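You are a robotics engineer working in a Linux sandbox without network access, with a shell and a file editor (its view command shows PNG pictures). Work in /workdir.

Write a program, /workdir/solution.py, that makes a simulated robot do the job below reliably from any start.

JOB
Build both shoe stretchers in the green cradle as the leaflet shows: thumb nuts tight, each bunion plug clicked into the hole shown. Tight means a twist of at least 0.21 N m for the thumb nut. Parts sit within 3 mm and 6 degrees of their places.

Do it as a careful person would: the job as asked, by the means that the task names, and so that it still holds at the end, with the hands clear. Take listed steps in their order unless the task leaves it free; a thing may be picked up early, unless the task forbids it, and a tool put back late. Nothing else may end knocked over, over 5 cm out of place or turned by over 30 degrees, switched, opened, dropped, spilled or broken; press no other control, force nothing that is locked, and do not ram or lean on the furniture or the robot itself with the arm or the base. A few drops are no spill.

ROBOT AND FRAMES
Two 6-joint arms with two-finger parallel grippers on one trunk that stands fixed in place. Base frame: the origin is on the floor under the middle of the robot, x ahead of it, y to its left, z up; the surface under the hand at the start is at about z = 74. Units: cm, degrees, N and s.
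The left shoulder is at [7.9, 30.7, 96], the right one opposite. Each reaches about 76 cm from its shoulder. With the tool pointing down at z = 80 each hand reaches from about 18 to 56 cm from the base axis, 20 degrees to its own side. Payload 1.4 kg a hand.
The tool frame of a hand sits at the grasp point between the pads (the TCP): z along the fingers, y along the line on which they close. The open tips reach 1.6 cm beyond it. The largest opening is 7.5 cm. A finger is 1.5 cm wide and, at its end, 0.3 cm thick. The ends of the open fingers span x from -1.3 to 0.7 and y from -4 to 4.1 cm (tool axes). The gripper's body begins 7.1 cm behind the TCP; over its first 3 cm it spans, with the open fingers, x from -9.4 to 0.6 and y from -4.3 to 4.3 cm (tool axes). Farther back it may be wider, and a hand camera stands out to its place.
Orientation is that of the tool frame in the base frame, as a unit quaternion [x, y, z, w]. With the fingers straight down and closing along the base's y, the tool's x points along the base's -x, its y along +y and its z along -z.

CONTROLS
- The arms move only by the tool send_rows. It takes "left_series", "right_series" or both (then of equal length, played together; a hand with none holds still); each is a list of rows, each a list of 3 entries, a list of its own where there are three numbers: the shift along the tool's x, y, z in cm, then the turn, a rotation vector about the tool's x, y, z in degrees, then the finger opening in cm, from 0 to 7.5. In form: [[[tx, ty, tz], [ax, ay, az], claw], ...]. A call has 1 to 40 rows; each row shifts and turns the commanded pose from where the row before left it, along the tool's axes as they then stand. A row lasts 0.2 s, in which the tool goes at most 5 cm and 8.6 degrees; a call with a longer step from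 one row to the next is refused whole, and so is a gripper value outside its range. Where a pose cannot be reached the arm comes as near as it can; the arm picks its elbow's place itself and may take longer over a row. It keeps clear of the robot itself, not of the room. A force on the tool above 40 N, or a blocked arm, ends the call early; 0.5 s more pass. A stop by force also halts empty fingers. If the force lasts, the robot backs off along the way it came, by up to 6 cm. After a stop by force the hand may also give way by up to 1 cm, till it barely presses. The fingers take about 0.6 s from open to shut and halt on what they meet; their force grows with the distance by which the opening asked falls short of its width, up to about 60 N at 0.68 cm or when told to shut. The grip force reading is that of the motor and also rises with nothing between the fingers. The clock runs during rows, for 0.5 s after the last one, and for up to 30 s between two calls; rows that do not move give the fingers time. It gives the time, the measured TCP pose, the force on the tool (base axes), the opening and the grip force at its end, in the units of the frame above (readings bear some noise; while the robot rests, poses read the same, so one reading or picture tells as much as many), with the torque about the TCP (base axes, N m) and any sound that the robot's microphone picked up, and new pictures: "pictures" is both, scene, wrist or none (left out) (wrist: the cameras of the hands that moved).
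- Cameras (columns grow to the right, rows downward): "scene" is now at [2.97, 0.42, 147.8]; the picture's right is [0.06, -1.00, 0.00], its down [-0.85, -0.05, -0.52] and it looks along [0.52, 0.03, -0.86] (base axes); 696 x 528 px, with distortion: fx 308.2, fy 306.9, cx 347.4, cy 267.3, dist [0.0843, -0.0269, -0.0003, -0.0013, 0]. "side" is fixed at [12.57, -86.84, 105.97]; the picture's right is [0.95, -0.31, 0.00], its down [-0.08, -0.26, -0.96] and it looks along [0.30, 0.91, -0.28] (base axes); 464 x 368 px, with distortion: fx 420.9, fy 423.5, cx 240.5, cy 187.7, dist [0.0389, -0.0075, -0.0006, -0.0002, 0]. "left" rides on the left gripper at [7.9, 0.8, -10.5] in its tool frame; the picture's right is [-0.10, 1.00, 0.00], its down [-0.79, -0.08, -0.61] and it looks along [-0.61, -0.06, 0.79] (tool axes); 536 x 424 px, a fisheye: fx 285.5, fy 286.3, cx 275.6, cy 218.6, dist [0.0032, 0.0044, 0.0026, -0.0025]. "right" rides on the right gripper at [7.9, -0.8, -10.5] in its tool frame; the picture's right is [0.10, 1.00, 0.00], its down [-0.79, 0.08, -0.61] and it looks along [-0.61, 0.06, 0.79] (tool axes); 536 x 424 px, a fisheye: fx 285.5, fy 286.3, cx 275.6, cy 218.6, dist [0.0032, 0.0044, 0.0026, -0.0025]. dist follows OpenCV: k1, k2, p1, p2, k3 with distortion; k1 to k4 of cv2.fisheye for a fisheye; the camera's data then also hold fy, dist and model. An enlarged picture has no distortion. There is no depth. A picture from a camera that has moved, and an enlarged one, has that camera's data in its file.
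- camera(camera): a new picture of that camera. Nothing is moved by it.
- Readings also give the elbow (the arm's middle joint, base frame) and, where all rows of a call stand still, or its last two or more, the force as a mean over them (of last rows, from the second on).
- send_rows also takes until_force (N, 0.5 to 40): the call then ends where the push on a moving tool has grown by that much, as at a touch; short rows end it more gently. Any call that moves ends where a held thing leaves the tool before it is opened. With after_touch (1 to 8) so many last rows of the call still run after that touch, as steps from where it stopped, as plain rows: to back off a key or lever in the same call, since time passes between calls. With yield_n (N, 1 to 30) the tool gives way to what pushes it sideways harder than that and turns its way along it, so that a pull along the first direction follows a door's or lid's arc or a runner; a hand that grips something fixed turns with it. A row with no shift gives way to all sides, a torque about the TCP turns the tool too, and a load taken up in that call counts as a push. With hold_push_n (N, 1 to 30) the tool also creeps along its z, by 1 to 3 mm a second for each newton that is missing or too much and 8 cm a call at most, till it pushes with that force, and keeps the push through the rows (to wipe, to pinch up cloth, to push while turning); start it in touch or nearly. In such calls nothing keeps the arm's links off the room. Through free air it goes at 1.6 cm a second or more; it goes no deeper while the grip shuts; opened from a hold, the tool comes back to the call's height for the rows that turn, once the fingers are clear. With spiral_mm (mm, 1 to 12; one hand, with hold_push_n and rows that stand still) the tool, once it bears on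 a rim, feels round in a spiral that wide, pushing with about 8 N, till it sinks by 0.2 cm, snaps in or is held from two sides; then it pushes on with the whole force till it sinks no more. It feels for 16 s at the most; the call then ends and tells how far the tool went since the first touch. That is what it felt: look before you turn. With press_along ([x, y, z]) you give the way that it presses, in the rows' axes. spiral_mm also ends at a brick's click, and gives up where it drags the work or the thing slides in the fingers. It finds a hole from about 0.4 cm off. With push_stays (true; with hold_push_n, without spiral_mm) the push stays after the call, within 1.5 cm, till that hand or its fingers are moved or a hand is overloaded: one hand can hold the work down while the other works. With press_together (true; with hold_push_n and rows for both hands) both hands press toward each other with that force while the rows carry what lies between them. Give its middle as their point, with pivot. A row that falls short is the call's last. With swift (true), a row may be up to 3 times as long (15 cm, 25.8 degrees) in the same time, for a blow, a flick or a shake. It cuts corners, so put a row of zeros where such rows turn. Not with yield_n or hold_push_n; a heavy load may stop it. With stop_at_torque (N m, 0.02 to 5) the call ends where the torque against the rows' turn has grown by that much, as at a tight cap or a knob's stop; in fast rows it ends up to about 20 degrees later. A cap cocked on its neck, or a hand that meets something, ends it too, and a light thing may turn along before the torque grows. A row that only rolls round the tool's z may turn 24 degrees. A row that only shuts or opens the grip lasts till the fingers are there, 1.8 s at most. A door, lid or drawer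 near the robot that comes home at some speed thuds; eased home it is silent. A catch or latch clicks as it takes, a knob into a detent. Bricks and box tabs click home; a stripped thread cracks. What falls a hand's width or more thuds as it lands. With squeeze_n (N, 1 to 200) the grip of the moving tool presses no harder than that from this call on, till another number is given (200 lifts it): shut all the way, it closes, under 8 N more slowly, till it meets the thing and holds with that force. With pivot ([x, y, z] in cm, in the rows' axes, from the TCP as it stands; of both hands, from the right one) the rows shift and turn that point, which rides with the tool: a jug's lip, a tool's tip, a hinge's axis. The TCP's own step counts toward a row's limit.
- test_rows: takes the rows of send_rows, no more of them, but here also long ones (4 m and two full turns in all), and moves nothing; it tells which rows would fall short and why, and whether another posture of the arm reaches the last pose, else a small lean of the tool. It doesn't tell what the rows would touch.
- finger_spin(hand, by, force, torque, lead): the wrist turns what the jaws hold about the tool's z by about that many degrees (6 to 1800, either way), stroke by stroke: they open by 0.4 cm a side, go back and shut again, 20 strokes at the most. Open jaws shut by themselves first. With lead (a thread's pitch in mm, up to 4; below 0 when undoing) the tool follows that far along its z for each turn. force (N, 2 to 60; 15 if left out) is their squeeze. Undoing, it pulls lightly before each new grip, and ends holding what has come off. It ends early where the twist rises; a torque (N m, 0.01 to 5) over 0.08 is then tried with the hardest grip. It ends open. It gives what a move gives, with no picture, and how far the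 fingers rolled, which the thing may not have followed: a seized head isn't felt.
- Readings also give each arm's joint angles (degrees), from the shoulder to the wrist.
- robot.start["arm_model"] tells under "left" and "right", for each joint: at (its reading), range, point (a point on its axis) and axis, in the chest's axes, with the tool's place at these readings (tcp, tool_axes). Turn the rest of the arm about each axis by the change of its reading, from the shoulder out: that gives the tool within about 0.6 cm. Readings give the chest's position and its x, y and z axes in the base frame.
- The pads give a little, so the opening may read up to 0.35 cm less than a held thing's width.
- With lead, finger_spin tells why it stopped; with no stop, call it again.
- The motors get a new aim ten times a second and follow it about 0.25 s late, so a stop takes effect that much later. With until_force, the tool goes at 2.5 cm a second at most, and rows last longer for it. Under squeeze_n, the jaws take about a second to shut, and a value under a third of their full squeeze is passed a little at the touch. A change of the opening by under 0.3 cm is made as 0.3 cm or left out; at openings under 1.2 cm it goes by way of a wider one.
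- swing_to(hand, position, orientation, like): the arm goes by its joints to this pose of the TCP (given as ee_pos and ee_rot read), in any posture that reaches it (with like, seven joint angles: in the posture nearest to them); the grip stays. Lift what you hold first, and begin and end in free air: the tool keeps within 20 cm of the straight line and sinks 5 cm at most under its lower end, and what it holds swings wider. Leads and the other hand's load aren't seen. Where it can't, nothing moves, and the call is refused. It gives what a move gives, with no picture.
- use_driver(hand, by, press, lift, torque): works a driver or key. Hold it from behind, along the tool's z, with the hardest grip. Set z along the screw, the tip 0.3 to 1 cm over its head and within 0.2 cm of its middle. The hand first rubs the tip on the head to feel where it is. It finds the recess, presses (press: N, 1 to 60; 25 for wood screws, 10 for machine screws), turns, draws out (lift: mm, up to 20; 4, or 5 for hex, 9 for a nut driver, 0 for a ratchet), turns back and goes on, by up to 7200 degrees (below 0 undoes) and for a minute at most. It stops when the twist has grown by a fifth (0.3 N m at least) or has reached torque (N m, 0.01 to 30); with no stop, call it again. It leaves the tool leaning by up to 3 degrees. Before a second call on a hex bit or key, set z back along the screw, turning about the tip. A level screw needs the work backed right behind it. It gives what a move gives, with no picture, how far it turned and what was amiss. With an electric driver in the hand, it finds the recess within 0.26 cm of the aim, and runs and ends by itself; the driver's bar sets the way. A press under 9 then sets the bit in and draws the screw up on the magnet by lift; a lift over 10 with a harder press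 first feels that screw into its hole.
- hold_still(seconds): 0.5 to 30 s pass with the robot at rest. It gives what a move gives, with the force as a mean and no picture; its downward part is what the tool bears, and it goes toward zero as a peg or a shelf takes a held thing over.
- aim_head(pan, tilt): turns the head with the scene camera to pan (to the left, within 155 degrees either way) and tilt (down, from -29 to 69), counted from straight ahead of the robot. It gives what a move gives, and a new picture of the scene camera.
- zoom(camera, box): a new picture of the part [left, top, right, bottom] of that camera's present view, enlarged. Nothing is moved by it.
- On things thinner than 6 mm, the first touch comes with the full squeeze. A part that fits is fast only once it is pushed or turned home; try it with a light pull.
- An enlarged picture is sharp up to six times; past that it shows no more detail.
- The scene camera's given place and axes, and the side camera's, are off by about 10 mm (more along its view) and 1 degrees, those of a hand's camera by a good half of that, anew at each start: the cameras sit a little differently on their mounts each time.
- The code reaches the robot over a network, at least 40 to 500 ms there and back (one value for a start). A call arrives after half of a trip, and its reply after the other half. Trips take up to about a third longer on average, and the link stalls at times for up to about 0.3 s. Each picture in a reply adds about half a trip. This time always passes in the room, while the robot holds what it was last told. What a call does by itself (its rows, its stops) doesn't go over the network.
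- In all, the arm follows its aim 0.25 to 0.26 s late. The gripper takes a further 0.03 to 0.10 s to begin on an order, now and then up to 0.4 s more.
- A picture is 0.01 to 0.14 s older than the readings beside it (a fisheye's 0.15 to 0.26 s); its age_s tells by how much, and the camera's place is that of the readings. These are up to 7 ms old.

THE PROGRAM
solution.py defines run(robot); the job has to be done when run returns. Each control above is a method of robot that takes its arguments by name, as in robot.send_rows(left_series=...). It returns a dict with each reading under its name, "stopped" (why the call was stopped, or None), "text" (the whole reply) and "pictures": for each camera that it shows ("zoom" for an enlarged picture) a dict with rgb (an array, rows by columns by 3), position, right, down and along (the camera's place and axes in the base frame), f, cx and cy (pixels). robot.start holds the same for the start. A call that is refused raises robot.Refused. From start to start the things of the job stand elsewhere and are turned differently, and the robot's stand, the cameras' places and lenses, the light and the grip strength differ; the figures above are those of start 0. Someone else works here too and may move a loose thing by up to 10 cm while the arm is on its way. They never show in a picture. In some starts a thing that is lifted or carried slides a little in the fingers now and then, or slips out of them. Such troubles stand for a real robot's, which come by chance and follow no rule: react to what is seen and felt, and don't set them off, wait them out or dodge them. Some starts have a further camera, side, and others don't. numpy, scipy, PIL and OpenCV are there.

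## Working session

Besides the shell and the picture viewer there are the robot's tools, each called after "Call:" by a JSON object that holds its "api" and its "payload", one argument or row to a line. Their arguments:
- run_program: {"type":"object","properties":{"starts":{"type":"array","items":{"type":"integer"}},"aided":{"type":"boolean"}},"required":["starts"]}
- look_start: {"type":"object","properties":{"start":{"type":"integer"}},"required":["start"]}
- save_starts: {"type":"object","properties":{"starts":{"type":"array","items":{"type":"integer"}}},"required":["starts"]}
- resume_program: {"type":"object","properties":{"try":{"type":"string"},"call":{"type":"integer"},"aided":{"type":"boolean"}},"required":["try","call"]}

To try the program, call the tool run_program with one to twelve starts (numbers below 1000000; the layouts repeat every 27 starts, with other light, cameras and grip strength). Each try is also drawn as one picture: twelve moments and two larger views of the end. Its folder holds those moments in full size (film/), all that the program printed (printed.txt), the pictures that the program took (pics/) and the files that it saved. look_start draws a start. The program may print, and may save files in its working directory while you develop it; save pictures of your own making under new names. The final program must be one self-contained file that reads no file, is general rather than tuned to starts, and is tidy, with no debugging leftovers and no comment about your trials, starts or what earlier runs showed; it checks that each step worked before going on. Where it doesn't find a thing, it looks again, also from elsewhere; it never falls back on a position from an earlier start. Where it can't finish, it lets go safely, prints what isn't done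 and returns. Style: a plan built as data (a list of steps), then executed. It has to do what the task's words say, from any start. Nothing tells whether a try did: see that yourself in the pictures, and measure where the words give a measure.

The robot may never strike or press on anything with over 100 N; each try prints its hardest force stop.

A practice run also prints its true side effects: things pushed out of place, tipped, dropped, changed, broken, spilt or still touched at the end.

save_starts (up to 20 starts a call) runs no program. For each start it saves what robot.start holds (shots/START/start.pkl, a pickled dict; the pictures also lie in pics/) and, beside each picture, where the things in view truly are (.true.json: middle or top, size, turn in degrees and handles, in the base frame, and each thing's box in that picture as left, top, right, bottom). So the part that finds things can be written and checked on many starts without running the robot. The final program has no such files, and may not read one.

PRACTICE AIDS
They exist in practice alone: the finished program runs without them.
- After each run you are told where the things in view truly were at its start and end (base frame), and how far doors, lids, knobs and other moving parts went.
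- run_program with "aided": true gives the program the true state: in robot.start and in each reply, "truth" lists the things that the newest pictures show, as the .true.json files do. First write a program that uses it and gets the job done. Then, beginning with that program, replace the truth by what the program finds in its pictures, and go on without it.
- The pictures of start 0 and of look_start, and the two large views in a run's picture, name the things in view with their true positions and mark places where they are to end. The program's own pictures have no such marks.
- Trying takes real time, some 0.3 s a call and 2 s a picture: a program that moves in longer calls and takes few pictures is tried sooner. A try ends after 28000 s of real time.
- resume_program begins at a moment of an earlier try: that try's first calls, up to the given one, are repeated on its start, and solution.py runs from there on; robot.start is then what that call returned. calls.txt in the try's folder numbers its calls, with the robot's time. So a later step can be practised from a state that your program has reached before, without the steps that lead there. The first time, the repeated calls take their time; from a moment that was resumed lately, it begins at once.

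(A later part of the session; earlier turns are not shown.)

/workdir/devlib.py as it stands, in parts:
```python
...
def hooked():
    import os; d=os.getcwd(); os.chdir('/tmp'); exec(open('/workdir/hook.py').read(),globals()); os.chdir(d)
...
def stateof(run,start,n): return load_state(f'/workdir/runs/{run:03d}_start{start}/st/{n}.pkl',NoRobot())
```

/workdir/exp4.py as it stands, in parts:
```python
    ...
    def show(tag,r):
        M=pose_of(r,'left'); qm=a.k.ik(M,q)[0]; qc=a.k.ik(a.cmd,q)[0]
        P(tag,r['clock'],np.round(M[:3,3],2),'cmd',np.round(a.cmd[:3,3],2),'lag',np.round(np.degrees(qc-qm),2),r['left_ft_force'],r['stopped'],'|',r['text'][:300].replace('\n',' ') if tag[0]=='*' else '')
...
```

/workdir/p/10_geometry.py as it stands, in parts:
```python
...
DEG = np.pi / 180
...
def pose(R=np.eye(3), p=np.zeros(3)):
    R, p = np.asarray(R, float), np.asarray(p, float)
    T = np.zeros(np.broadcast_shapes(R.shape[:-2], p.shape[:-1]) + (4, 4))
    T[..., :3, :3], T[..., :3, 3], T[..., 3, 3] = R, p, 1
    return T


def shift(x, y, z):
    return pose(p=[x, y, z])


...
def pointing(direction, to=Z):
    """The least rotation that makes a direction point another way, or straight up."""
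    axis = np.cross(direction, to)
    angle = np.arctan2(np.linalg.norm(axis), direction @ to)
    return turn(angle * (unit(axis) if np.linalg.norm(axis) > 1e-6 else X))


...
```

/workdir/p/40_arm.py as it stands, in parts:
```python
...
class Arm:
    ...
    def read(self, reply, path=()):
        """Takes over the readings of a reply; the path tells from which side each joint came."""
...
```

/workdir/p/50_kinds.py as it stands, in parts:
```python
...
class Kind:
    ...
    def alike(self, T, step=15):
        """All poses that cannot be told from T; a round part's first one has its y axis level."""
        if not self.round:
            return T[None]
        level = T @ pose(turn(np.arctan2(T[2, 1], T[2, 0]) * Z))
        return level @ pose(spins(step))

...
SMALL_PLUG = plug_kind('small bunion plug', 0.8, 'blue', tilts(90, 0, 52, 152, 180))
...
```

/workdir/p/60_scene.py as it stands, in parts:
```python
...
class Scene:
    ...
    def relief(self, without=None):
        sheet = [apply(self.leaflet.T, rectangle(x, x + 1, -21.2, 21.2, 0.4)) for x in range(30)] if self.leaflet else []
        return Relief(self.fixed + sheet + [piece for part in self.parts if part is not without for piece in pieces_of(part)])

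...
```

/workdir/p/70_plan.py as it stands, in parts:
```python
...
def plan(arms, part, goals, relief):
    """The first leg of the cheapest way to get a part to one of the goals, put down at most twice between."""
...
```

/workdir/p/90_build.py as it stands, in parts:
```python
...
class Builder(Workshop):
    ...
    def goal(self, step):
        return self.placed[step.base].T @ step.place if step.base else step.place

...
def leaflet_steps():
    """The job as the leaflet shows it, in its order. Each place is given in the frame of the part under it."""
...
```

```bash
cd /workdir && grep -n "=====" runs/043_start14/dev.txt | head; awk '/===== right beech toe half/{f=1} f' runs/043_start14/dev.txt | cut -c1-250 | head -80
```

```text
35:[45] ===== beech spindle clock 112.1
52:[71] ===== cedar spindle clock 144.2
69:[102] ===== left beech toe half clock 183.6
85:[131] ===== right beech toe half clock 221.2
92:[147] ===== right beech toe half clock 241.5
101:[166] ===== right beech toe half clock 269.1
114:[209] ===== right beech toe half clock 368.5
116:[211] ===== right beech toe half clock 368.5
118:[213] ===== right beech toe half clock 368.5
120:[215] ===== right beech toe half clock 368.5
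[131] ===== right beech toe half clock 221.2
[131] pick right beech to [ 7.67 26.6   1.78] tilt   0.2 yaw   -0.0 m 0.51 n 143 left final price 2.7 lean 25 25 mid [1.2  0.01 1.5 ] aside 0.0
[134]   look l corr [-0.02 -0.03  0.01  0.05 -0.03 -0.01] b 0.76/425 
[136]   look l corr [ 0.03 -0.03 -0.04  0.08 -0.05 -0.02] b 0.76/383 
[138]   look l corr [ 0.07 -0.15 -0.01 -0.01 -0.07 -0.16] b 0.72/312 
[140] stopped send_rows stopped in row 7 (left hand): the held thing left the tool; the commanded pose is now the measured one
[140] NOTE TROUBLE Trouble the left arm stopped: stopped in row 7 (left hand): the held thing left the tool; the commanded pose is now the measured one | follow < lift < pick < bring < do < attempt
[147] ===== right beech toe half clock 241.5
[147] pick right beech to [ 7.63 26.62  1.79] tilt   0.2 yaw   -0.0 m 0.61 n 481 left final price 2.7 lean 25 25 mid [1.2  0.01 1.5 ] aside 0.0
[150]   look l corr [ 0.01 -0.04  0.02 -0.09 -0.12 -0.04] b 0.75/424 
[152]   look l corr [-0.03  0.02 -0.02  0.07  0.02  0.05] b 0.74/368 
[154]   look l corr [ 0.05 -0.13 -0.01  0.01 -0.04 -0.15] b 0.74/307 
[157]   look l corr [-0.   -0.03  0.04  0.04  0.01  0.  ] b 0.75/400 held m 0.69/358 vs grasp [-0.03 -0.01  0.03  0.1  -0.15  0.51]
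[157] picked width 3.57 vs plan [-0.08 -0.01 -0.07  0.1  -0.31  0.51]
[159] stopped send_rows stopped in row 10 (left hand): the held thing left the tool; the commanded pose is now the measured one
[159] NOTE TROUBLE Trouble the left arm stopped: stopped in row 10 (left hand): the held thing left the tool; the commanded pose is now the measured one | follow < travel < insert < bring < do < attempt
[166] ===== right beech toe half clock 269.1
[171]   look r corr [-0.1  -0.08 -0.1   0.08  0.15  0.01] b 0.79/409 
[176]   look l corr [-0.01  0.09 -0.06  0.01 -0.02 -0.03] b 0.76/521 
[179]   look l corr [-0.03 -0.    0.03 -0.04  0.    0.03] b 0.72/588 
[182]   look l corr [ 0.04  0.03 -0.02  0.03  0.04  0.07] b 0.72/488 
[185]   look l corr [-0.03  0.03 -0.06  0.25 -0.09  0.12] b 0.68/808 
[189]   look l corr [-0.06  0.02 -0.02  0.2  -0.06  0.05] b 0.71/640 
[192]   look l corr [-0.07 -0.02 -0.03  0.03  0.04  0.14] b 0.68/753 
[197]   look r corr [-0.16  0.02  0.01 -0.11  0.26 -0.02] b 0.70/275 
[202]   look l corr [ 0.02 -0.08  0.01  0.11  0.02 -0.17] b 0.80/373 
[202] SEARCH right beech toe half 78 s
[202]    new right beech to [10.49 17.11  1.63] tilt  91.1 yaw   -9.2 m 0.70 n 105
[202] NOTE TROUBLE Trouble found no way to bring the right beech toe half to its place | plan < bring < do < attempt
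[209] ===== right beech toe half clock 368.5
[209] NOTE TROUBLE Trouble found no way to bring the right beech toe half to its place | plan < bring < do < attempt
[211] ===== right beech toe half clock 368.5
[211] NOTE TROUBLE Trouble found no way to bring the right beech toe half to its place | plan < bring < do < attempt
[213] ===== right beech toe half clock 368.5
[213] NOTE TROUBLE Trouble found no way to bring the right beech toe half to its place | plan < bring < do < attempt
[215] ===== right beech toe half clock 368.5
[215] NOTE TROUBLE Trouble found no way to bring the right beech toe half to its place | plan < bring < do < attempt
[217] ===== right beech toe half clock 368.5
[217] NOTE TROUBLE Trouble found no way to bring the right beech toe half to its place | plan < bring < do < attempt
[217] ===== END
```

```bash
cd /workdir && cat devlib.py; ./sx 043_start3 | tail -8; ls runs/043_start3/st | sort -n | tail -3; grep -n "pick small" runs/043_start3/dev.txt | tail -3 | cut -c1-250; free -m
```

```text
import pickle,time,json,glob,sys,os
for f in sorted(glob.glob('/workdir/p/[0-9]*.py')): exec(compile(open(f).read(),f,'exec'))
np.set_printoptions(precision=2,suppress=True,linewidth=200)
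def overlay(view,bodies,sc=1,label=''):
    im=cv2.resize(np.clip(view.rgb,0,255).astype(np.uint8)[...,::-1],None,fx=sc,fy=sc,interpolation=cv2.INTER_CUBIC)
    for b in [*bodies,*view.hand[:2]]:
        l=view.outline(b); ok=view.clear(l.points,bodies) if b in bodies else np.ones(len(l.points),bool)
        for p,m in zip(np.round((l.pixels[ok]+.5)*sc-.5).astype(int),l.materials[ok]): im[p[1],p[0]]=(0,0,255) if m!='crease' else (255,255,0)
    cv2.putText(im,label,(3,14),0,.45,(0,255,255),1); return im
def tile(ims,cols,out='viz/m.png'):
    h=max(i.shape[0] for i in ims); w=max(i.shape[1] for i in ims); M=np.zeros(((len(ims)+cols-1)//cols*h,cols*w,3),np.uint8)
    for k,i in enumerate(ims): M[k//cols*h:k//cols*h+i.shape[0],k%cols*w:k%cols*w+i.shape[1]]=i
    cv2.imwrite(out,M)
def truth(s):
    T={}
    for f in glob.glob(f'/workdir/shots/{s}/pics/*.true.json'):
        for t in json.load(open(f))['things']: T[t['name'],tuple(t['centre'])]=t
    T=list(T.values()); c=[t for t in T if t['name']=='left cedar toe half'][0]['centre']
    return T,np.array([c[0]-7.6,c[1]+26.6,74.9])
KINDS={k.name:k for k in [SPINDLE,*TOES.values(),*HEELS.values(),NUT,SMALL_PLUG,LARGE_PLUG]}; KINDS['stretcher spindle']=SPINDLE
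def describe(p):
    R=p.T[:3,:3]; return f"{p.kind.name[:14]:14s} {p.middle} tilt {np.arccos(np.clip(R[2,2],-1,1))/DEG:5.1f} yaw {(np.arctan2(R[1,2],R[0,2]) if p.kind.round else np.arctan2(R[1,0],R[0,0]))/DEG:6.1f} m {p.match:.2f} n {p.shown}"
def fat(r):
    if not isinstance(r,dict): return r
    r=dict(r); r['pictures']={n:{**p,'rgb':cv2.imdecode(p['rgb'],1)} for n,p in r['pictures'].items()}; return r
class EndOfLog(BaseException): pass
class Replay:
    class Refused(Exception): pass
    def __init__(s,run,start='*',upto=10**9):
        st,s.log=pickle.load(open(glob.glob(f'/workdir/runs/{run:03d}_start{start}/log.pkl')[0],'rb')); s.start=fat(st); s.i=0; s.upto=upto
    def __getattr__(s,name):
        def call(**k):
            if s.i>=min(len(s.log),s.upto): raise EndOfLog()
            n,kk,r=s.log[s.i]
            if n!=name and name=='swing_to': return next(fat(x[2]) for x in s.log[:s.i][::-1] if x[0] in('send_rows','swing_to')) if s.i else s.start
            if n!=name and n=='swing_to': s.i+=1; n,kk,r=s.log[s.i]
            if n!=name: raise EndOfLog(f'{s.i}: {n} logged, {name} asked')
            s.i+=1
            if isinstance(r,tuple): raise s.Refused(r[1])
            return fat(r)
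        return call
WANTED = {SPINDLE: 2, **{k: 1 for k in TOES.values()}, **{k: 1 for k in HEELS.values()}, NUT: 2, SMALL_PLUG: 4, LARGE_PLUG: 3}
def cooked(d):
    v=View.__new__(View); v.__dict__.update(d); v.hand=[]; return v
def hooked():
    import os; d=os.getcwd(); os.chdir('/tmp'); exec(open('/workdir/hook.py').read(),globals()); os.chdir(d)
class NoRobot: start=None
LOGS={}
def logof(run,start):
    if (run,start) not in LOGS: LOGS[run,start]=pickle.load(open(f'/workdir/runs/{run:03d}_start{start}/log.pkl','rb'))
    return LOGS[run,start][1]
def stateof(run,start,n): return load_state(f'/workdir/runs/{run:03d}_start{start}/st/{n}.pkl',NoRobot())
[243] beech heel block: fl(t0 p2.8 0/0) v go(m0.82 0.06,0.06) 
[276] cedar heel block: fr(t0 p5.1 0/0) v go(m0.77 0.08,-0.02) 
[307] beech thumb nut: fr(t0 p5.0 30/30) v go(m0.83 0.06,0.55)  .55:-.01 .50:-.02 .41:.00 .34:-.06 .27:.03 .19:.01 .13:-.01 .06:.02 .00:.04 -.08:.15 -.02:.35 -.02:.30
[454] cedar thumb nut: fl(t0 p0.0 0/0) v go(m0.78 0.03,0.49)  .62:-.03 .52:.04 .44:-.01 .38:.01 .31:-.01 .27:-.01 .23:-.03 .17:-.03 .11:.04 .05:.08 .03:.31 .08:.32
[590] small left beech: Sl(t91 p12.3 24/25)  down(m0.80) fl(t91 p6.1 51/40) v 10 <snap> 16 go(m0.84 0.08,-0.26) 
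[667] small left cedar: fr(t90 p13.2 25/65) v 10 16 <snap> 22 go(m0.81 0.13,-0.03) 
[714] small right beech: Sr(t91 p16.5 20/5)  down(m0.80) fl(t91 p5.5 51/40) v 10 16 22 go(m0.85 0.,-0.12) v 10 <snap> 16
[800] small right cedar: Sl(t91 p16.2 14/15)  down(m0.81) 
667.pkl
714.pkl
800.pkl
320:[722] pick small bunion p [ 13.01 -40.1    0.8 ] tilt  90.8 yaw  -97.7 m 0.68 n 123 right STAGE [  4.79 -16.42   0.8 ] price 16.5 lean 20 5 mid [0.  0.  0.3] aside 0.0
332:[748] pick small bunion p [  4.6  -16.4    0.79] tilt  91.4 yaw -168.9 m 0.71 n 75 left final price 5.5 lean 51 40 mid [0.  0.  0.8] aside 0.0
365:[808] pick small bunion p [10.42 43.6   0.79] tilt  90.9 yaw  -50.0 m 0.68 n 115 left STAGE [-1.2 28.5  0.8] price 16.2 lean 14 15 mid [0.  0.  0.5] aside -0.4
               total        used        free      shared  buff/cache   available
Mem:            3984         350        2756          13        1120        3634
Swap:              0           0           0
```

```bash
cd /workdir && for s in 4 15 1 10; do echo; echo "######## $s"; ./sx 043_start$s; done
```

```text
######## 4
v [35 NOTE lengthen right 0.52] v [45 NOTE lengthen left 0.41] 
[46] beech spindle: fl(t0 p0.1 10/10) v go(m0.57 0.11,0.) 
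[80] cedar spindle: fl(t0 p1.6 30/30) vv go(m0.54 0.21,0.04) 
[131] left beech: fl(t0 p5.5 30/30) v go(m0.83 0.09,0.06) 
[164] right beech: fl(t0 p4.8 20/20) v go(m0.84 0.08,0.09) 
[201] left cedar: Sr(t0 p10.9 35/35)  down(m0.81) fl(t0 p4.9 25/25) v go(m0.76 0.05,0.06) 
[257] right cedar: Sr(t0 p10.6 30/30)  down(m0.83) fl(t0 p5.4 30/30) v go(m0.78 0.08,0.06) 
[305] beech heel block: fl(t0 p0.0 5/5) vv go(m0.81 0.1,-0.02) 
[344] cedar heel block: Sr(t0 p6.3 0/0)  down(m0.83) fl(t0 p0.0 5/5) vv go(m0.75 0.04,-0.02) 
[421] beech thumb nut: fl(t0 p0.0 0/0) v go(m0.85 0.01,0.61)  .57:-.05 .54:-.05 .46:.03 .40:-.04 .35:.00 .28:.02 .20:.02 .14:-.02 .07:.03 .01:.03 -.02:.29 -.04:.39 -.03:.32
[564] cedar thumb nut: fr(t10 p17.3 50/60) v go(m0.72 0.01,0.6)  .67:-.03 .57:-.01 .47:-.03 .40:.01 .31:.00 .26:.02 .20:.00 .13:.01 .07:.01 .02:.00 -.03:.24 .03:.31 .05:.32
[718] small left beech: fl(t91 p10.5 51/40) v 10 16 22 go(m0.84 0.04,-0.09) v 10 16
    [793] !! Trouble the small bunion plug has not snapped in | press < do < attempt
    
[799] small left beech: v 10 <snap> 16
[813] small left cedar: Sr(t91 p21.0 4/5)  down(m0.75) fl(t91 p16.8 26/65) vv 10 16 22 go(m0.82 0.03,0.09) v 10 16
    [919] !! Trouble the small bunion plug has not snapped in | press < do < attempt
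    
[925] small left cedar: v 10
    [938] !! Trouble the small bunion plug has not snapped in | press < do < attempt
    
[944] small left cedar: v 10
    [955] !! Trouble the small bunion plug has not snapped in | press < do < attempt
    
[961] small left cedar: v 10
    [977] !! Trouble the small bunion plug has not snapped in | press < do < attempt
    
[983] small left cedar: v 10
    [995] !! Trouble the small bunion plug has not snapped in | press < do < attempt
    
[1001] small left cedar: v 10 16
    [1014] !! Trouble the small bunion plug has not snapped in | press < do < attempt
    
[1020] small left cedar: v 10
    [1032] !! Trouble the small bunion plug has not snapped in | press < do < attempt
    
[1038] small left cedar: v 10
    [1048] !! Trouble the small bunion plug has not snapped in | press < do < attempt
    
[1048] small right beech: Sr(t91 p9.8 1/0)  down(m0.72) fl(t91 p5.5 51/40) v 10 16 22 go(m0.86 0.01,-0.17) v <snap> 10
[1142] small right cedar: Sl(t91 p20.1 10/5)  down(m0.76) fl(t91 p5.1 41/50) v 10 16 22 go(m0.85 0.09,-0.1) v 10 16 <snap> 22
[1242] large left beech: fl(t1 p2.7 29/30) v 10 16 22 go(m0.70 0.1,-0.02) v 10 <snap> 16
[1303] large right cedar: fl(t1 p4.4 34/35) v 10 <snap> 16 go(m0.83 0.08,-0.08) 
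[1354] large left cedar: fl(t1 p2.6 25/25) vv 10 <snap> 16 go(m0.45 0.09,-0.16) 
[1429] inspect: 
  INSPECT small bunion plug in the left cedar toe half False 0.81/12 [ 0.17 -0.01]
[1437] END: 

######## 15
v [34 NOTE lengthen right -0.12] v [44 NOTE lengthen left 0.17] 
[45] beech spindle: fl(t0 p0.0 0/0) v go(m0.54 0.02,-0.01) 
[82] cedar spindle: fr(t0 p0.1 10/10) vv go(m0.51 0.15,-0.08) 
[131] left beech: fl(t0 p1.1 10/10) v go(m0.84 0.05,0.) 
[169] right beech: fl(t0 p2.2 15/15) v go(m0.84 0.06,0.02) 
[202] left cedar: fr(t0 p4.8 25/25) v go(m0.76 0.04,0.07) 
[234] right cedar: fr(t0 p2.8 25/25) vvv go(m0.83 0.12,-0.03) 
[304] beech heel block: fl(t0 p0.0 5/5) v go(m0.80 0.06,-0.05) 
[338] cedar heel block: fr(t0 p0.0 5/5) vvv go(m0.75 0.08,0.04) 
[394] beech thumb nut: fl(t0 p0.0 0/0) v go(m0.85 0.04,0.65)  .55:-.08 .53:.02 .48:-.02 .42:.01 .34:-.01 .27:.00 .20:-.01 .16:.00 .08:.02 .04:.24 .01:.35 .01:.36
[525] cedar thumb nut: fr(t0 p0.0 0/0) vv go(m0.80 0.13,0.6)  .58:-.03 .51:-.01 .45:.04 .39:-.02 .33:-.01 .28:.03 .23:-.04 .18:-.01 .11:.04 .05:.11 .01:.42 .02:.30
[678] small left beech: fl(t91 p8.3 41/50) v 10 16 22 go(m0.85 0.14,-0.05) v 10 16 <snap> 22
[749] small left cedar: Sr(t90 p15.6 25/25)  down(m0.71) fr(t91 p11.8 31/60) vvvvvvvvvvvv
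    [1012] !! Trouble the small bunion plug does not go in | insert < bring < do < attempt
     down(m0.74) 
[1026] small left cedar: fr(t91 p9.3 31/60) vv 10 <snap> 16 go(m0.83 0.32,-0.11) 
[1083] small right beech: fl(t91 p9.4 31/60) vv 10 16 22 go(m0.83 0.02,-0.51) v 10
    [1155] !! Trouble the small bunion plug has not snapped in | press < do < attempt
    
[1161] small right beech: v
    [1176] !! Trouble the small bunion plug has not snapped in | press < do < attempt
    
[1182] small right beech: v
    [1193] !! Trouble the small bunion plug has not snapped in | press < do < attempt
    
[1199] small right beech: v 10
    [1211] !! Trouble the small bunion plug has not snapped in | press < do < attempt
    
[1217] small right beech: v
    [1228] !! Trouble the small bunion plug has not snapped in | press < do < attempt
    
[1234] small right beech: v
    [1244] !! Trouble the small bunion plug has not snapped in | press < do < attempt
    
[1250] small right beech: v
    [1265] !! Trouble the small bunion plug has not snapped in | press < do < attempt
    
[1271] small right beech: v 10
    [1287] !! Trouble the small bunion plug has not snapped in | press < do < attempt
    
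[1287] small right cedar: fr(t91 p5.1 41/50) v 10 16 22 go(m0.84 0.11,-0.01) v 10 16 <snap> 22
[1356] large left beech: fl(t0 p1.5 15/15) vv 10 <snap> 16 go(m0.85 0.05,-0.1) 
[1427] large right cedar: fr(t1 p2.1 25/25) v 10 <snap> 16 go(m0.73 0.02,-0.09) 
[1486] large left cedar: fr(t1 p1.8 19/20) vv 10 16 <snap> 22 go(m0.64 0.11,-0.2) 
[1550] inspect: 
  INSPECT beech spindle False 0.25/145 [0.95 0.17]
  INSPECT left beech toe half False 0.76/103 [ 1.18 -0.02]
  INSPECT right beech toe half False 0.45/111 [2.86 0.  ]
  INSPECT beech heel block False 0.84/118 [ 0.78 -0.21]
  INSPECT beech thumb nut False 0.83/73 [ 0.77 -0.2 ]
  INSPECT small bunion plug in the right beech toe half False 0.00/14 [ 0.18 -0.05]
[1566] END: 

######## 1
v [34 NOTE lengthen right 0.41] v [44 NOTE lengthen left 0.45] 
[45] beech spindle: fl(t0 p0.3 15/15) v go(m0.54 0.1,-0.05) 
[87] cedar spindle: fr(t0 p2.1 30/30) vvvvv go(m0.52 0.13,0.) 
[211] left beech: fl(t0 p4.8 20/20) v go(m0.83 0.06,0.06) 
[253] right beech: fl(t0 p5.0 25/25) v go(m0.83 0.07,0.08) 
[292] left cedar: Sr(t0 p10.8 25/25)  down(m0.84) fl(t0 p6.2 30/30) v go(m0.77 0.1,0.06) 
[342] right cedar: fr(t0 p7.3 40/40) v go(m0.75 0.09,0.) 
[375] beech heel block: fl(t0 p0.0 5/5) 
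    [380] !! Trouble the beech heel block is not where it was | confirm < pick < bring < do < attempt
    
[387] beech heel block: fl(t0 p0.0 5/5)  [396 stopped send_rows stopped in row 7 (left hand): the held thing left th] 
    [396] !! Trouble the left arm stopped: stopped in row 7 (left hand): the held thing left the tool; the commanded pose is now the measured one | follow < lift < pick <
    
[403] beech heel block: fl(t15 p6.8 6/15) 
    [406] !! Trouble the beech heel block is not where it was | confirm < pick < bring < do < attempt
    
[413] beech heel block:  [415 SEARCH beech heel block 5 s] fl(t15 p7.0 6/15) 
    [418] !! Trouble the beech heel block is not where it was | confirm < pick < bring < do < attempt
    
[425] beech heel block:  [427 SEARCH beech heel block 5 s] fl(t15 p6.6 6/15) 
    [430] !! Trouble the beech heel block is not where it was | confirm < pick < bring < do < attempt
    
[437] beech heel block:  [439 SEARCH beech heel block 5 s] fl(t15 p6.4 6/15) 
    [442] !! Trouble the beech heel block is not where it was | confirm < pick < bring < do < attempt
    
[449] beech heel block:  [451 SEARCH beech heel block 7 s] Sl(t14 p6.3 32/25) 
    [454] !! Trouble the beech heel block is not where it was | confirm < pick < bring < do < attempt
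    
[461] beech heel block:  [463 SEARCH beech heel block 5 s] fl(t15 p7.7 7/10) 
    [466] !! Trouble the beech heel block is not where it was | confirm < pick < bring < do < attempt
    
[468] END: 

######## 10
v [34 NOTE lengthen right 0.49] v [44 NOTE lengthen left 0.49] 
[45] beech spindle: fl(t0 p0.5 20/20) v go(m0.56 0.07,0.02) 
[82] cedar spindle: 
    [82] !! Trouble found no way to bring the spindle to its place | plan < bring < do < attempt
    
[89] cedar spindle: 
    [89] !! Trouble found no way to bring the spindle to its place | plan < bring < do < attempt
    
[91] cedar spindle: 
    [91] !! Trouble found no way to bring the spindle to its place | plan < bring < do < attempt
    
[93] cedar spindle: 
    [93] !! Trouble found no way to bring the spindle to its place | plan < bring < do < attempt
    
[95] cedar spindle: 
    [95] !! Trouble found no way to bring the spindle to its place | plan < bring < do < attempt
    
[97] cedar spindle: 
    [97] !! Trouble found no way to bring the spindle to its place | plan < bring < do < attempt
    
[99] cedar spindle: 
    [99] !! Trouble found no way to bring the spindle to its place | plan < bring < do < attempt
    
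[101] cedar spindle: 
    [101] !! Trouble found no way to bring the spindle to its place | plan < bring < do < attempt
    
[101] END: 
```

```bash
cd /workdir && cat > w1.py <<'EOF'
exec(open('devlib.py').read()); hooked()
import resource
b=stateof(43,3,800)
step=[s for s in leaflet_steps() if s.name=='small bunion plug in the right cedar toe half'][0]
part=[p for p in b.scene.parts if p.kind is SMALL_PLUG and not p.seated][0]
for tilt,yaw in ((90.9,-179.1),(90.9,180),(90,179)):
    z=np.array([np.sin(tilt*DEG)*np.cos(yaw*DEG),np.sin(tilt*DEG)*np.sin(yaw*DEG),np.cos(tilt*DEG)])
    R=pointing(Z,z); part.T=pose(R,np.array([-1.83,28.5,0.79])-R@part.shape.middle)
    t=time.time(); goals=step.kind.alike(shift(0,0,step.kind.slide)@b.goal(step))
    leg=plan(b.arms,part,goals,b.scene.relief(part))
    print(leg.arm.name,leg.final,leg.price,time.time()-t,resource.getrusage(0).ru_maxrss/1e3,'MB')
EOF
timeout 500 python3 w1.py
```

```text
left True 5.34491964296038 2.2202188968658447 981.516 MB
left True 5.34491964296038 1.96565842628479 982.524 MB
left True 5.277948671502207 1.9530835151672363 982.94 MB
```

```bash
cd /workdir && awk '/^\[813\]/{f=1} f' runs/043_start4/dev.txt | cut -c1-250 | sed -n 1,110p
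```

```text
[813]   look l corr [-0.    0.03 -0.01  0.08  0.05  0.02] b 0.82/167 
[813] ===== small bunion plug in the left cedar toe half clock 1613.2
[816]   look l corr [-0.07 -0.05 -0.02  0.05  0.02 -0.18] b 0.81/333 
[822]   look r corr [ 0.01 -0.12 -0.07 -0.03  0.03  0.01] b 0.74/681 
[823] examined small bunion p [-17.27 -32.08   0.79] tilt  90.9 yaw   38.5 m 0.72 n 122
[823] pick small bunion p [-17.27 -32.08   0.79] tilt  90.9 yaw   38.5 m 0.72 n 122 right STAGE [-13.71 -22.71   0.8 ] price 21.0 lean 4 5 mid [0.  0.  0.5] aside 0.0
[826]   look r corr [ 0.05 -0.08 -0.07 -0.01 -0.08  0.02] b 0.72/776 
[828]   look r corr [ 0.01 -0.1  -0.03 -0.01  0.01  0.01] b 0.74/777 
[830]   look r corr [-0.03 -0.02  0.    0.    0.    0.13] b 0.74/740 
[834]   look r corr [ 0.02 -0.01  0.01  0.   -0.1   0.05] b 0.74/790 held m 0.67/41 vs grasp [-0.02 -0.03  0.   -0.01  0.04 -0.15]
[834] picked width 1.47 vs plan [-0.03 -0.03 -0.16 -0.01  0.3  -0.15]
[837]   look r corr [ 0.02 -0.02 -0.   -0.12 -0.06  0.11] b 0.71/469 held m 0.69/41 vs grasp [-0.02 -0.03  0.01 -0.01  0.15 -0.14]
[841]   look r corr [-0.06  0.01  0.09 -0.08  0.08  0.08] b 0.66/549 
[841] let go small bunion p [-13.48 -22.39   0.73] tilt  90.7 yaw   45.3 m 0.75 n 52 [32.47 -3.14]
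[844]   look r corr [ 0.02 -0.04  0.02 -0.08  0.21 -0.02] b 0.74/917 
[848]   look r corr [ 0.   -0.04  0.09 -0.08  0.07  0.03] b 0.75/356 
[849] examined small bunion p [-13.42 -22.37   0.8 ] tilt  90.9 yaw   45.9 m 0.66 n 117
[849] pick small bunion p [-13.42 -22.37   0.8 ] tilt  90.9 yaw   45.9 m 0.66 n 117 left final price 16.8 lean 26 65 mid [0.  0.  0.8] aside 0.0
[854]   look l corr [-0.11 -0.22  0.04 -0.22 -0.15 -0.41] b 0.83/665 
[856]   look l corr [ 0.03 -0.05  0.05 -0.09 -0.22 -0.13] b 0.80/556 
[858]   look l corr [ 0.05 -0.02  0.02 -0.03 -0.12  0.03] b 0.82/368 
[862]   look l corr [ 0.12 -0.03  0.02 -0.08 -0.26 -0.02] b 0.82/662 held m 0.68/45 vs grasp [-0.03  0.02  0.02 -0.05 -0.87  0.11]
[862] picked width 1.47 vs plan [ 0.03  0.02  0.02 -0.05 -0.96  0.11]
[865]   look l corr [ 0.08 -0.09  0.09 -0.06 -0.33 -0.03] b 0.81/18 held m 0.41/46 vs grasp [-0.02  0.02 -0.    0.01  0.28 -0.02] miss [ 0.03  0.17  2.63 -0.51  1.21 -0.  ]
[867]   look l corr [ 0.04 -0.    0.05 -0.08 -0.05  0.  ] b 0.70/21 held m 0.00/0 vs grasp [ 0.  0.  0.  0. -0. -0.] miss [-0.07 -0.    1.43  0.33  0.45 -0.  ]
[875]   settle 8 moves; seats [ 0.07 -0.08  0.3 ] bend 76
[876]   look l corr [ 0.04  0.    0.04 -0.06 -0.04  0.03] b 0.72/25 held m 0.00/0 vs grasp [ 0.  0.  0. -0.  0.  0.] miss [ 0.1  -0.13  1.14  0.5  -1.03  0.  ]
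[878]   settle 2 moves; seats [ 0.08 -0.07  0.37] bend 76
[879]   SINK 1.47 -> None [-0.08  0.09 -0.42  0.09  0.09  0.29] [-3.3, 1.4, 5.1]
[880]   look l corr [ 0.04  0.02  0.08 -0.13 -0.11  0.03] b 0.76/20 held m 0.00/0 vs grasp [ 0.  0.  0. -0.  0.  0.] miss [ 0.01  0.06  0.83  1.06 -0.8   0.  ]
[881]   AIM [-0.13 -0.1 ] after landing [0.02 0.07] sight [0.94 0.35]
[882]   look l corr [ 0.01 -0.01  0.    0.04 -0.03  0.01] b 0.82/13 held m 0.37/46 vs grasp [-0.02  0.02 -0.01 -0.    0.22  0.01] miss [ 0.07 -0.03  2.62  0.82 -0.86  0.  ]
[884]   look l corr [-0.   -0.08  0.01 -0.07  0.   -0.09] b 0.78/32 held m 0.00/0 vs grasp [ 0.  0.  0. -0.  0.  0.] miss [-0.53 -0.02  1.32  0.25  0.38 -0.  ]
[889]   settle 5 moves; seats [ 0.15 -0.09  0.5 ] bend 77
[890]   look l corr [-0.   -0.09  0.01 -0.11 -0.01 -0.08] b 0.73/23 held m 0.00/0 vs grasp [ 0.  0.  0.  0.  0. -0.] miss [ 0.01 -0.32  1.31 -0.03 -0.53  0.  ]
[893]   settle 3 moves; seats [ 0.06 -0.06  0.49] bend 76
[894]   SINK 1.59 -> None [-0.06  0.1  -1.16  0.34  0.53  0.  ] [-1.7, 0.2, 1.5]
[895]   look l corr [ 0.01 -0.09  0.04 -0.08 -0.09 -0.13] b 0.79/30 held m 0.00/0 vs grasp [ 0.  0.  0. -0.  0.  0.] miss [-0.1  -0.24  0.16 -0.27 -0.09  0.  ]
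[896]   PUSH 4 -> None [-0.01 -0.05 -0.08 -0.06  0.06 -0.16] [-1.2, -0.7, 2.3]
[897]   PUSH 10 -> None [ 0.01  0.03 -0.02  0.06  0.04  0.04] [-1.9, -0.1, 1.6]
[898]   PUSH 16 -> None [ 0.02  0.02 -0.09 -0.06 -0.09  0.06] [-1.1, 0.5, 2.8]
[899]   PUSH 22 -> None [-0.04 -0.04 -0.07 -0.01  0.05  0.03] [-0.8, 0.5, 2.1]
[902]   look l corr [0.05 0.2  0.02 0.05 0.05 0.25] b 0.64/48 
[902] let go small bunion p [12.1  -4.07  5.07] tilt   1.3 yaw    7.4 m 0.82 n 37 [0.03 0.09]
[905]   look l corr [-0.    0.06 -0.   -0.03  0.11  0.05] b 0.83/119 
[907]   look l corr [ 0.04  0.17  0.02  0.04 -0.03  0.18] b 0.76/107 
[914]   settle 7 moves; seats [ 0.16 -0.02  0.68] bend 57
[915]   SINK 1.18 -> None [-0.14 -0.04 -0.67  0.18  0.58  0.01] [1.6, -0.6, 2.5]
[916]   PUSH 10 -> None [ 0.17 -0.05 -0.07 -0.08 -0.29  0.08] [-7.8, 2.3, 2.5]
[917]   PUSH 16 -> None [ 0.48 -0.13 -0.45 -0.35 -1.18 -0.02] [-2.8, 1.7, 0.6]
[919]   look l corr [0.04 0.13 0.02 0.06 0.06 0.1 ] b 0.82/125 
[919] NOTE TROUBLE Trouble the small bunion plug has not snapped in | press < do < attempt
[925] ===== small bunion plug in the left cedar toe half clock 1836.8
[928]   look l corr [-0.01 -0.11  0.04  0.03 -0.03 -0.14] b 0.65/110 
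[930]   look l corr [ 0.01  0.06  0.   -0.   -0.02  0.06] b 0.83/71 
[934]   settle 4 moves; seats [0.11 0.01 0.34] bend 66
[935]   SINK 0.84 -> None [ 0.03 -0.04 -0.39  0.21  0.24 -0.08] [-5.0, 1.7, 1.7]
[936]   PUSH 10 -> None [ 0.35 -0.08 -0.3  -0.19 -0.82 -0.06] [-6.1, 1.3, 0.9]
[938]   look l corr [ 0.   -0.01  0.02  0.02  0.05 -0.01] b 0.83/116 
[938] NOTE TROUBLE Trouble the small bunion plug has not snapped in | press < do < attempt
[944] ===== small bunion plug in the left cedar toe half clock 1869.0
[947]   look l corr [-0.04 -0.18  0.04  0.02 -0.05 -0.2 ] b 0.70/111 
[949]   look l corr [ 0.02  0.1  -0.05 -0.01  0.03  0.16] b 0.82/73 
[951]   settle 2 moves; seats [ 0.07 -0.03  0.25] bend 66
[952]   SINK 0.75 -> None [-0.1  -0.04 -0.23  0.09  0.32 -0.07] [-3.7, 1.3, 1.7]
[953]   PUSH 10 -> None [ 0.64 -0.17 -0.59 -0.3  -0.9  -0.1 ] [-0.8, 0.2, -0.1]
[955]   look l corr [-0.01 -0.06  0.01  0.05  0.08 -0.06] b 0.83/118 
[955] NOTE TROUBLE Trouble the small bunion plug has not snapped in | press < do < attempt
[961] ===== small bunion plug in the left cedar toe half clock 1898.0
[964]   look l corr [-0.03 -0.09  0.02 -0.03  0.02 -0.1 ] b 0.66/110 
[966]   look l corr [ 0.01 -0.03 -0.01  0.01 -0.02 -0.01] b 0.82/75 
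[973]   settle 7 moves; seats [ 0.05 -0.06  0.46] bend 66
[974]   SINK 0.96 -> None [ 0.1  -0.02 -0.54 -0.09  0.3   0.14] [-6.0, 0.4, 1.1]
[975]   PUSH 10 -> None [ 0.42 -0.1  -0.43 -0.18 -0.7  -0.01] [-4.4, 1.6, 0.0]
[977]   look l corr [-0.01 -0.04 -0.    0.03  0.1  -0.04] b 0.83/114 
[977] NOTE TROUBLE Trouble the small bunion plug has not snapped in | press < do < attempt
[983] ===== small bunion plug in the left cedar toe half clock 1934.8
[986]   look l corr [-0.   -0.08  0.03  0.   -0.03 -0.09] b 0.73/108 
[988]   look l corr [-0.01 -0.06 -0.01 -0.03 -0.01 -0.01] b 0.81/74 
[991]   settle 3 moves; seats [ 0.02 -0.01  0.24] bend 65
[992]   SINK 0.74 -> None [-0.   -0.17 -0.33  0.15  0.02 -0.24] [-9.5, 1.7, 2.7]
[993]   PUSH 10 -> None [ 0.42  0.01 -0.26 -0.14 -0.69 -0.03] [-1.1, 0.4, 1.6]
[995]   look l corr [ 0.   -0.01 -0.   -0.01  0.07 -0.01] b 0.84/113 
[995] NOTE TROUBLE Trouble the small bunion plug has not snapped in | press < do < attempt
[1001] ===== small bunion plug in the left cedar toe half clock 1965.0
[1004]   look l corr [-0.03 -0.11  0.02  0.03 -0.03 -0.11] b 0.68/112 
[1006]   look l corr [ 0.03  0.08 -0.02  0.01  0.01  0.1 ] b 0.83/73 
[1009]   settle 3 moves; seats [ 0.07 -0.05  0.25] bend 66
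[1010]   SINK 0.75 -> None [-0.14  0.07 -0.27  0.11  0.39  0.03] [-3.2, 0.6, 2.2]
[1011]   PUSH 10 -> None [ 0.22 -0.06 -0.09  0.02 -0.3  -0.01] [-5.7, 2.0, 0.2]
[1012]   PUSH 16 -> None [ 0.72 -0.17 -0.71 -0.32 -1.45 -0.13] [2.9, -0.4, -1.6]
[1014]   look l corr [-0.01 -0.04  0.01  0.03  0.08 -0.02] b 0.83/113 
[1014] NOTE TROUBLE Trouble the small bunion plug has not snapped in | press < do < attempt
[1020] ===== small bunion plug in the left cedar toe half clock 1998.6
[1023]   look l corr [ 0.02 -0.02  0.   -0.01  0.02 -0.01] b 0.73/110 
[1025]   look l corr [-0.01 -0.03  0.01  0.02 -0.03 -0.01] b 0.82/74 
[1028]   settle 3 moves; seats [ 0.12 -0.06  0.37] bend 66
[1029]   SINK 0.87 -> None [-0.13  0.06 -0.34  0.18  0.5  -0.22] [-5.0, 0.3, 1.9]
[1030]   PUSH 10 -> None [ 0.46 -0.2  -0.41 -0.35 -0.95 -0.21] [-2.3, 0.5, -0.5]
[1032]   look l corr [ 0.   -0.02  0.01  0.03  0.06 -0.  ] b 0.84/111 
[1032] NOTE TROUBLE Trouble the small bunion plug has not snapped in | press < do < attempt
[1038] ===== small bunion plug in the left cedar toe half clock 2029.5
[1041]   look l corr [-0.   -0.08  0.01 -0.02 -0.01 -0.08] b 0.74/109 
[1043]   look l corr [ 0.02 -0.05  0.    0.   -0.04 -0.02] b 0.82/74 
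[1044]   settle 1 moves; seats [ 0.08 -0.    0.35] bend 65
[1045]   SINK 0.85 -> None [-0.   -0.03 -0.4  -0.02  0.03 -0.04] [-5.3, 1.1, 2.1]
[1046]   PUSH 10 -> None [ 0.4  -0.09 -0.29 -0.37 -0.95  0.02] [1.4, -1.3, 1.3]
[1048]   look l corr [-0.01 -0.06  0.03  0.02  0.08 -0.07] b 0.82/113 
[1048] NOTE TROUBLE Trouble the small bunion plug has not snapped in | press < do < attempt
[1048] ===== small bunion plug in the right beech toe half clock 2047.8
```

```bash
cd /workdir && cat > show.py <<'EOF'
import sys,cv2,numpy as np
# show.py RUN n1 n2 ... [crop x0,y0,x1,y1] 
run=sys.argv[1]; ns=[a for a in sys.argv[2:] if ',' not in a and not a.startswith('c')]; crop=[a for a in sys.argv[2:] if ',' in a]
cols=[int(a[1:]) for a in sys.argv[2:] if a.startswith('c')]; cols=cols[0] if cols else 2
ims=[]
for n in ns:
    im=cv2.imread(f'/workdir/runs/{run}/v/{n.zfill(4+n.endswith("x"))}.jpg')
    if crop:
        x0,y0,x1,y1=map(int,crop[0].split(',')); im=im[y0:y1,x0:x1]; s=min(1500/cols/im.shape[1],3); im=cv2.resize(im,None,fx=s,fy=s,interpolation=cv2.INTER_CUBIC); cv2.putText(im,n,(3,14),0,.5,(0,255,255),1)
    ims.append(im)
h=max(i.shape[0] for i in ims); w=max(i.shape[1] for i in ims); M=np.zeros(((len(ims)+cols-1)//cols*h,cols*w,3),np.uint8)
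for k,i in enumerate(ims): M[k//cols*h:k//cols*h+i.shape[0],k%cols*w:k%cols*w+i.shape[1]]=i
cv2.imwrite('/workdir/viz/m.png',M)
EOF
python3 show.py 043_start4 867 895 930 938
```

```text
(no output)
```

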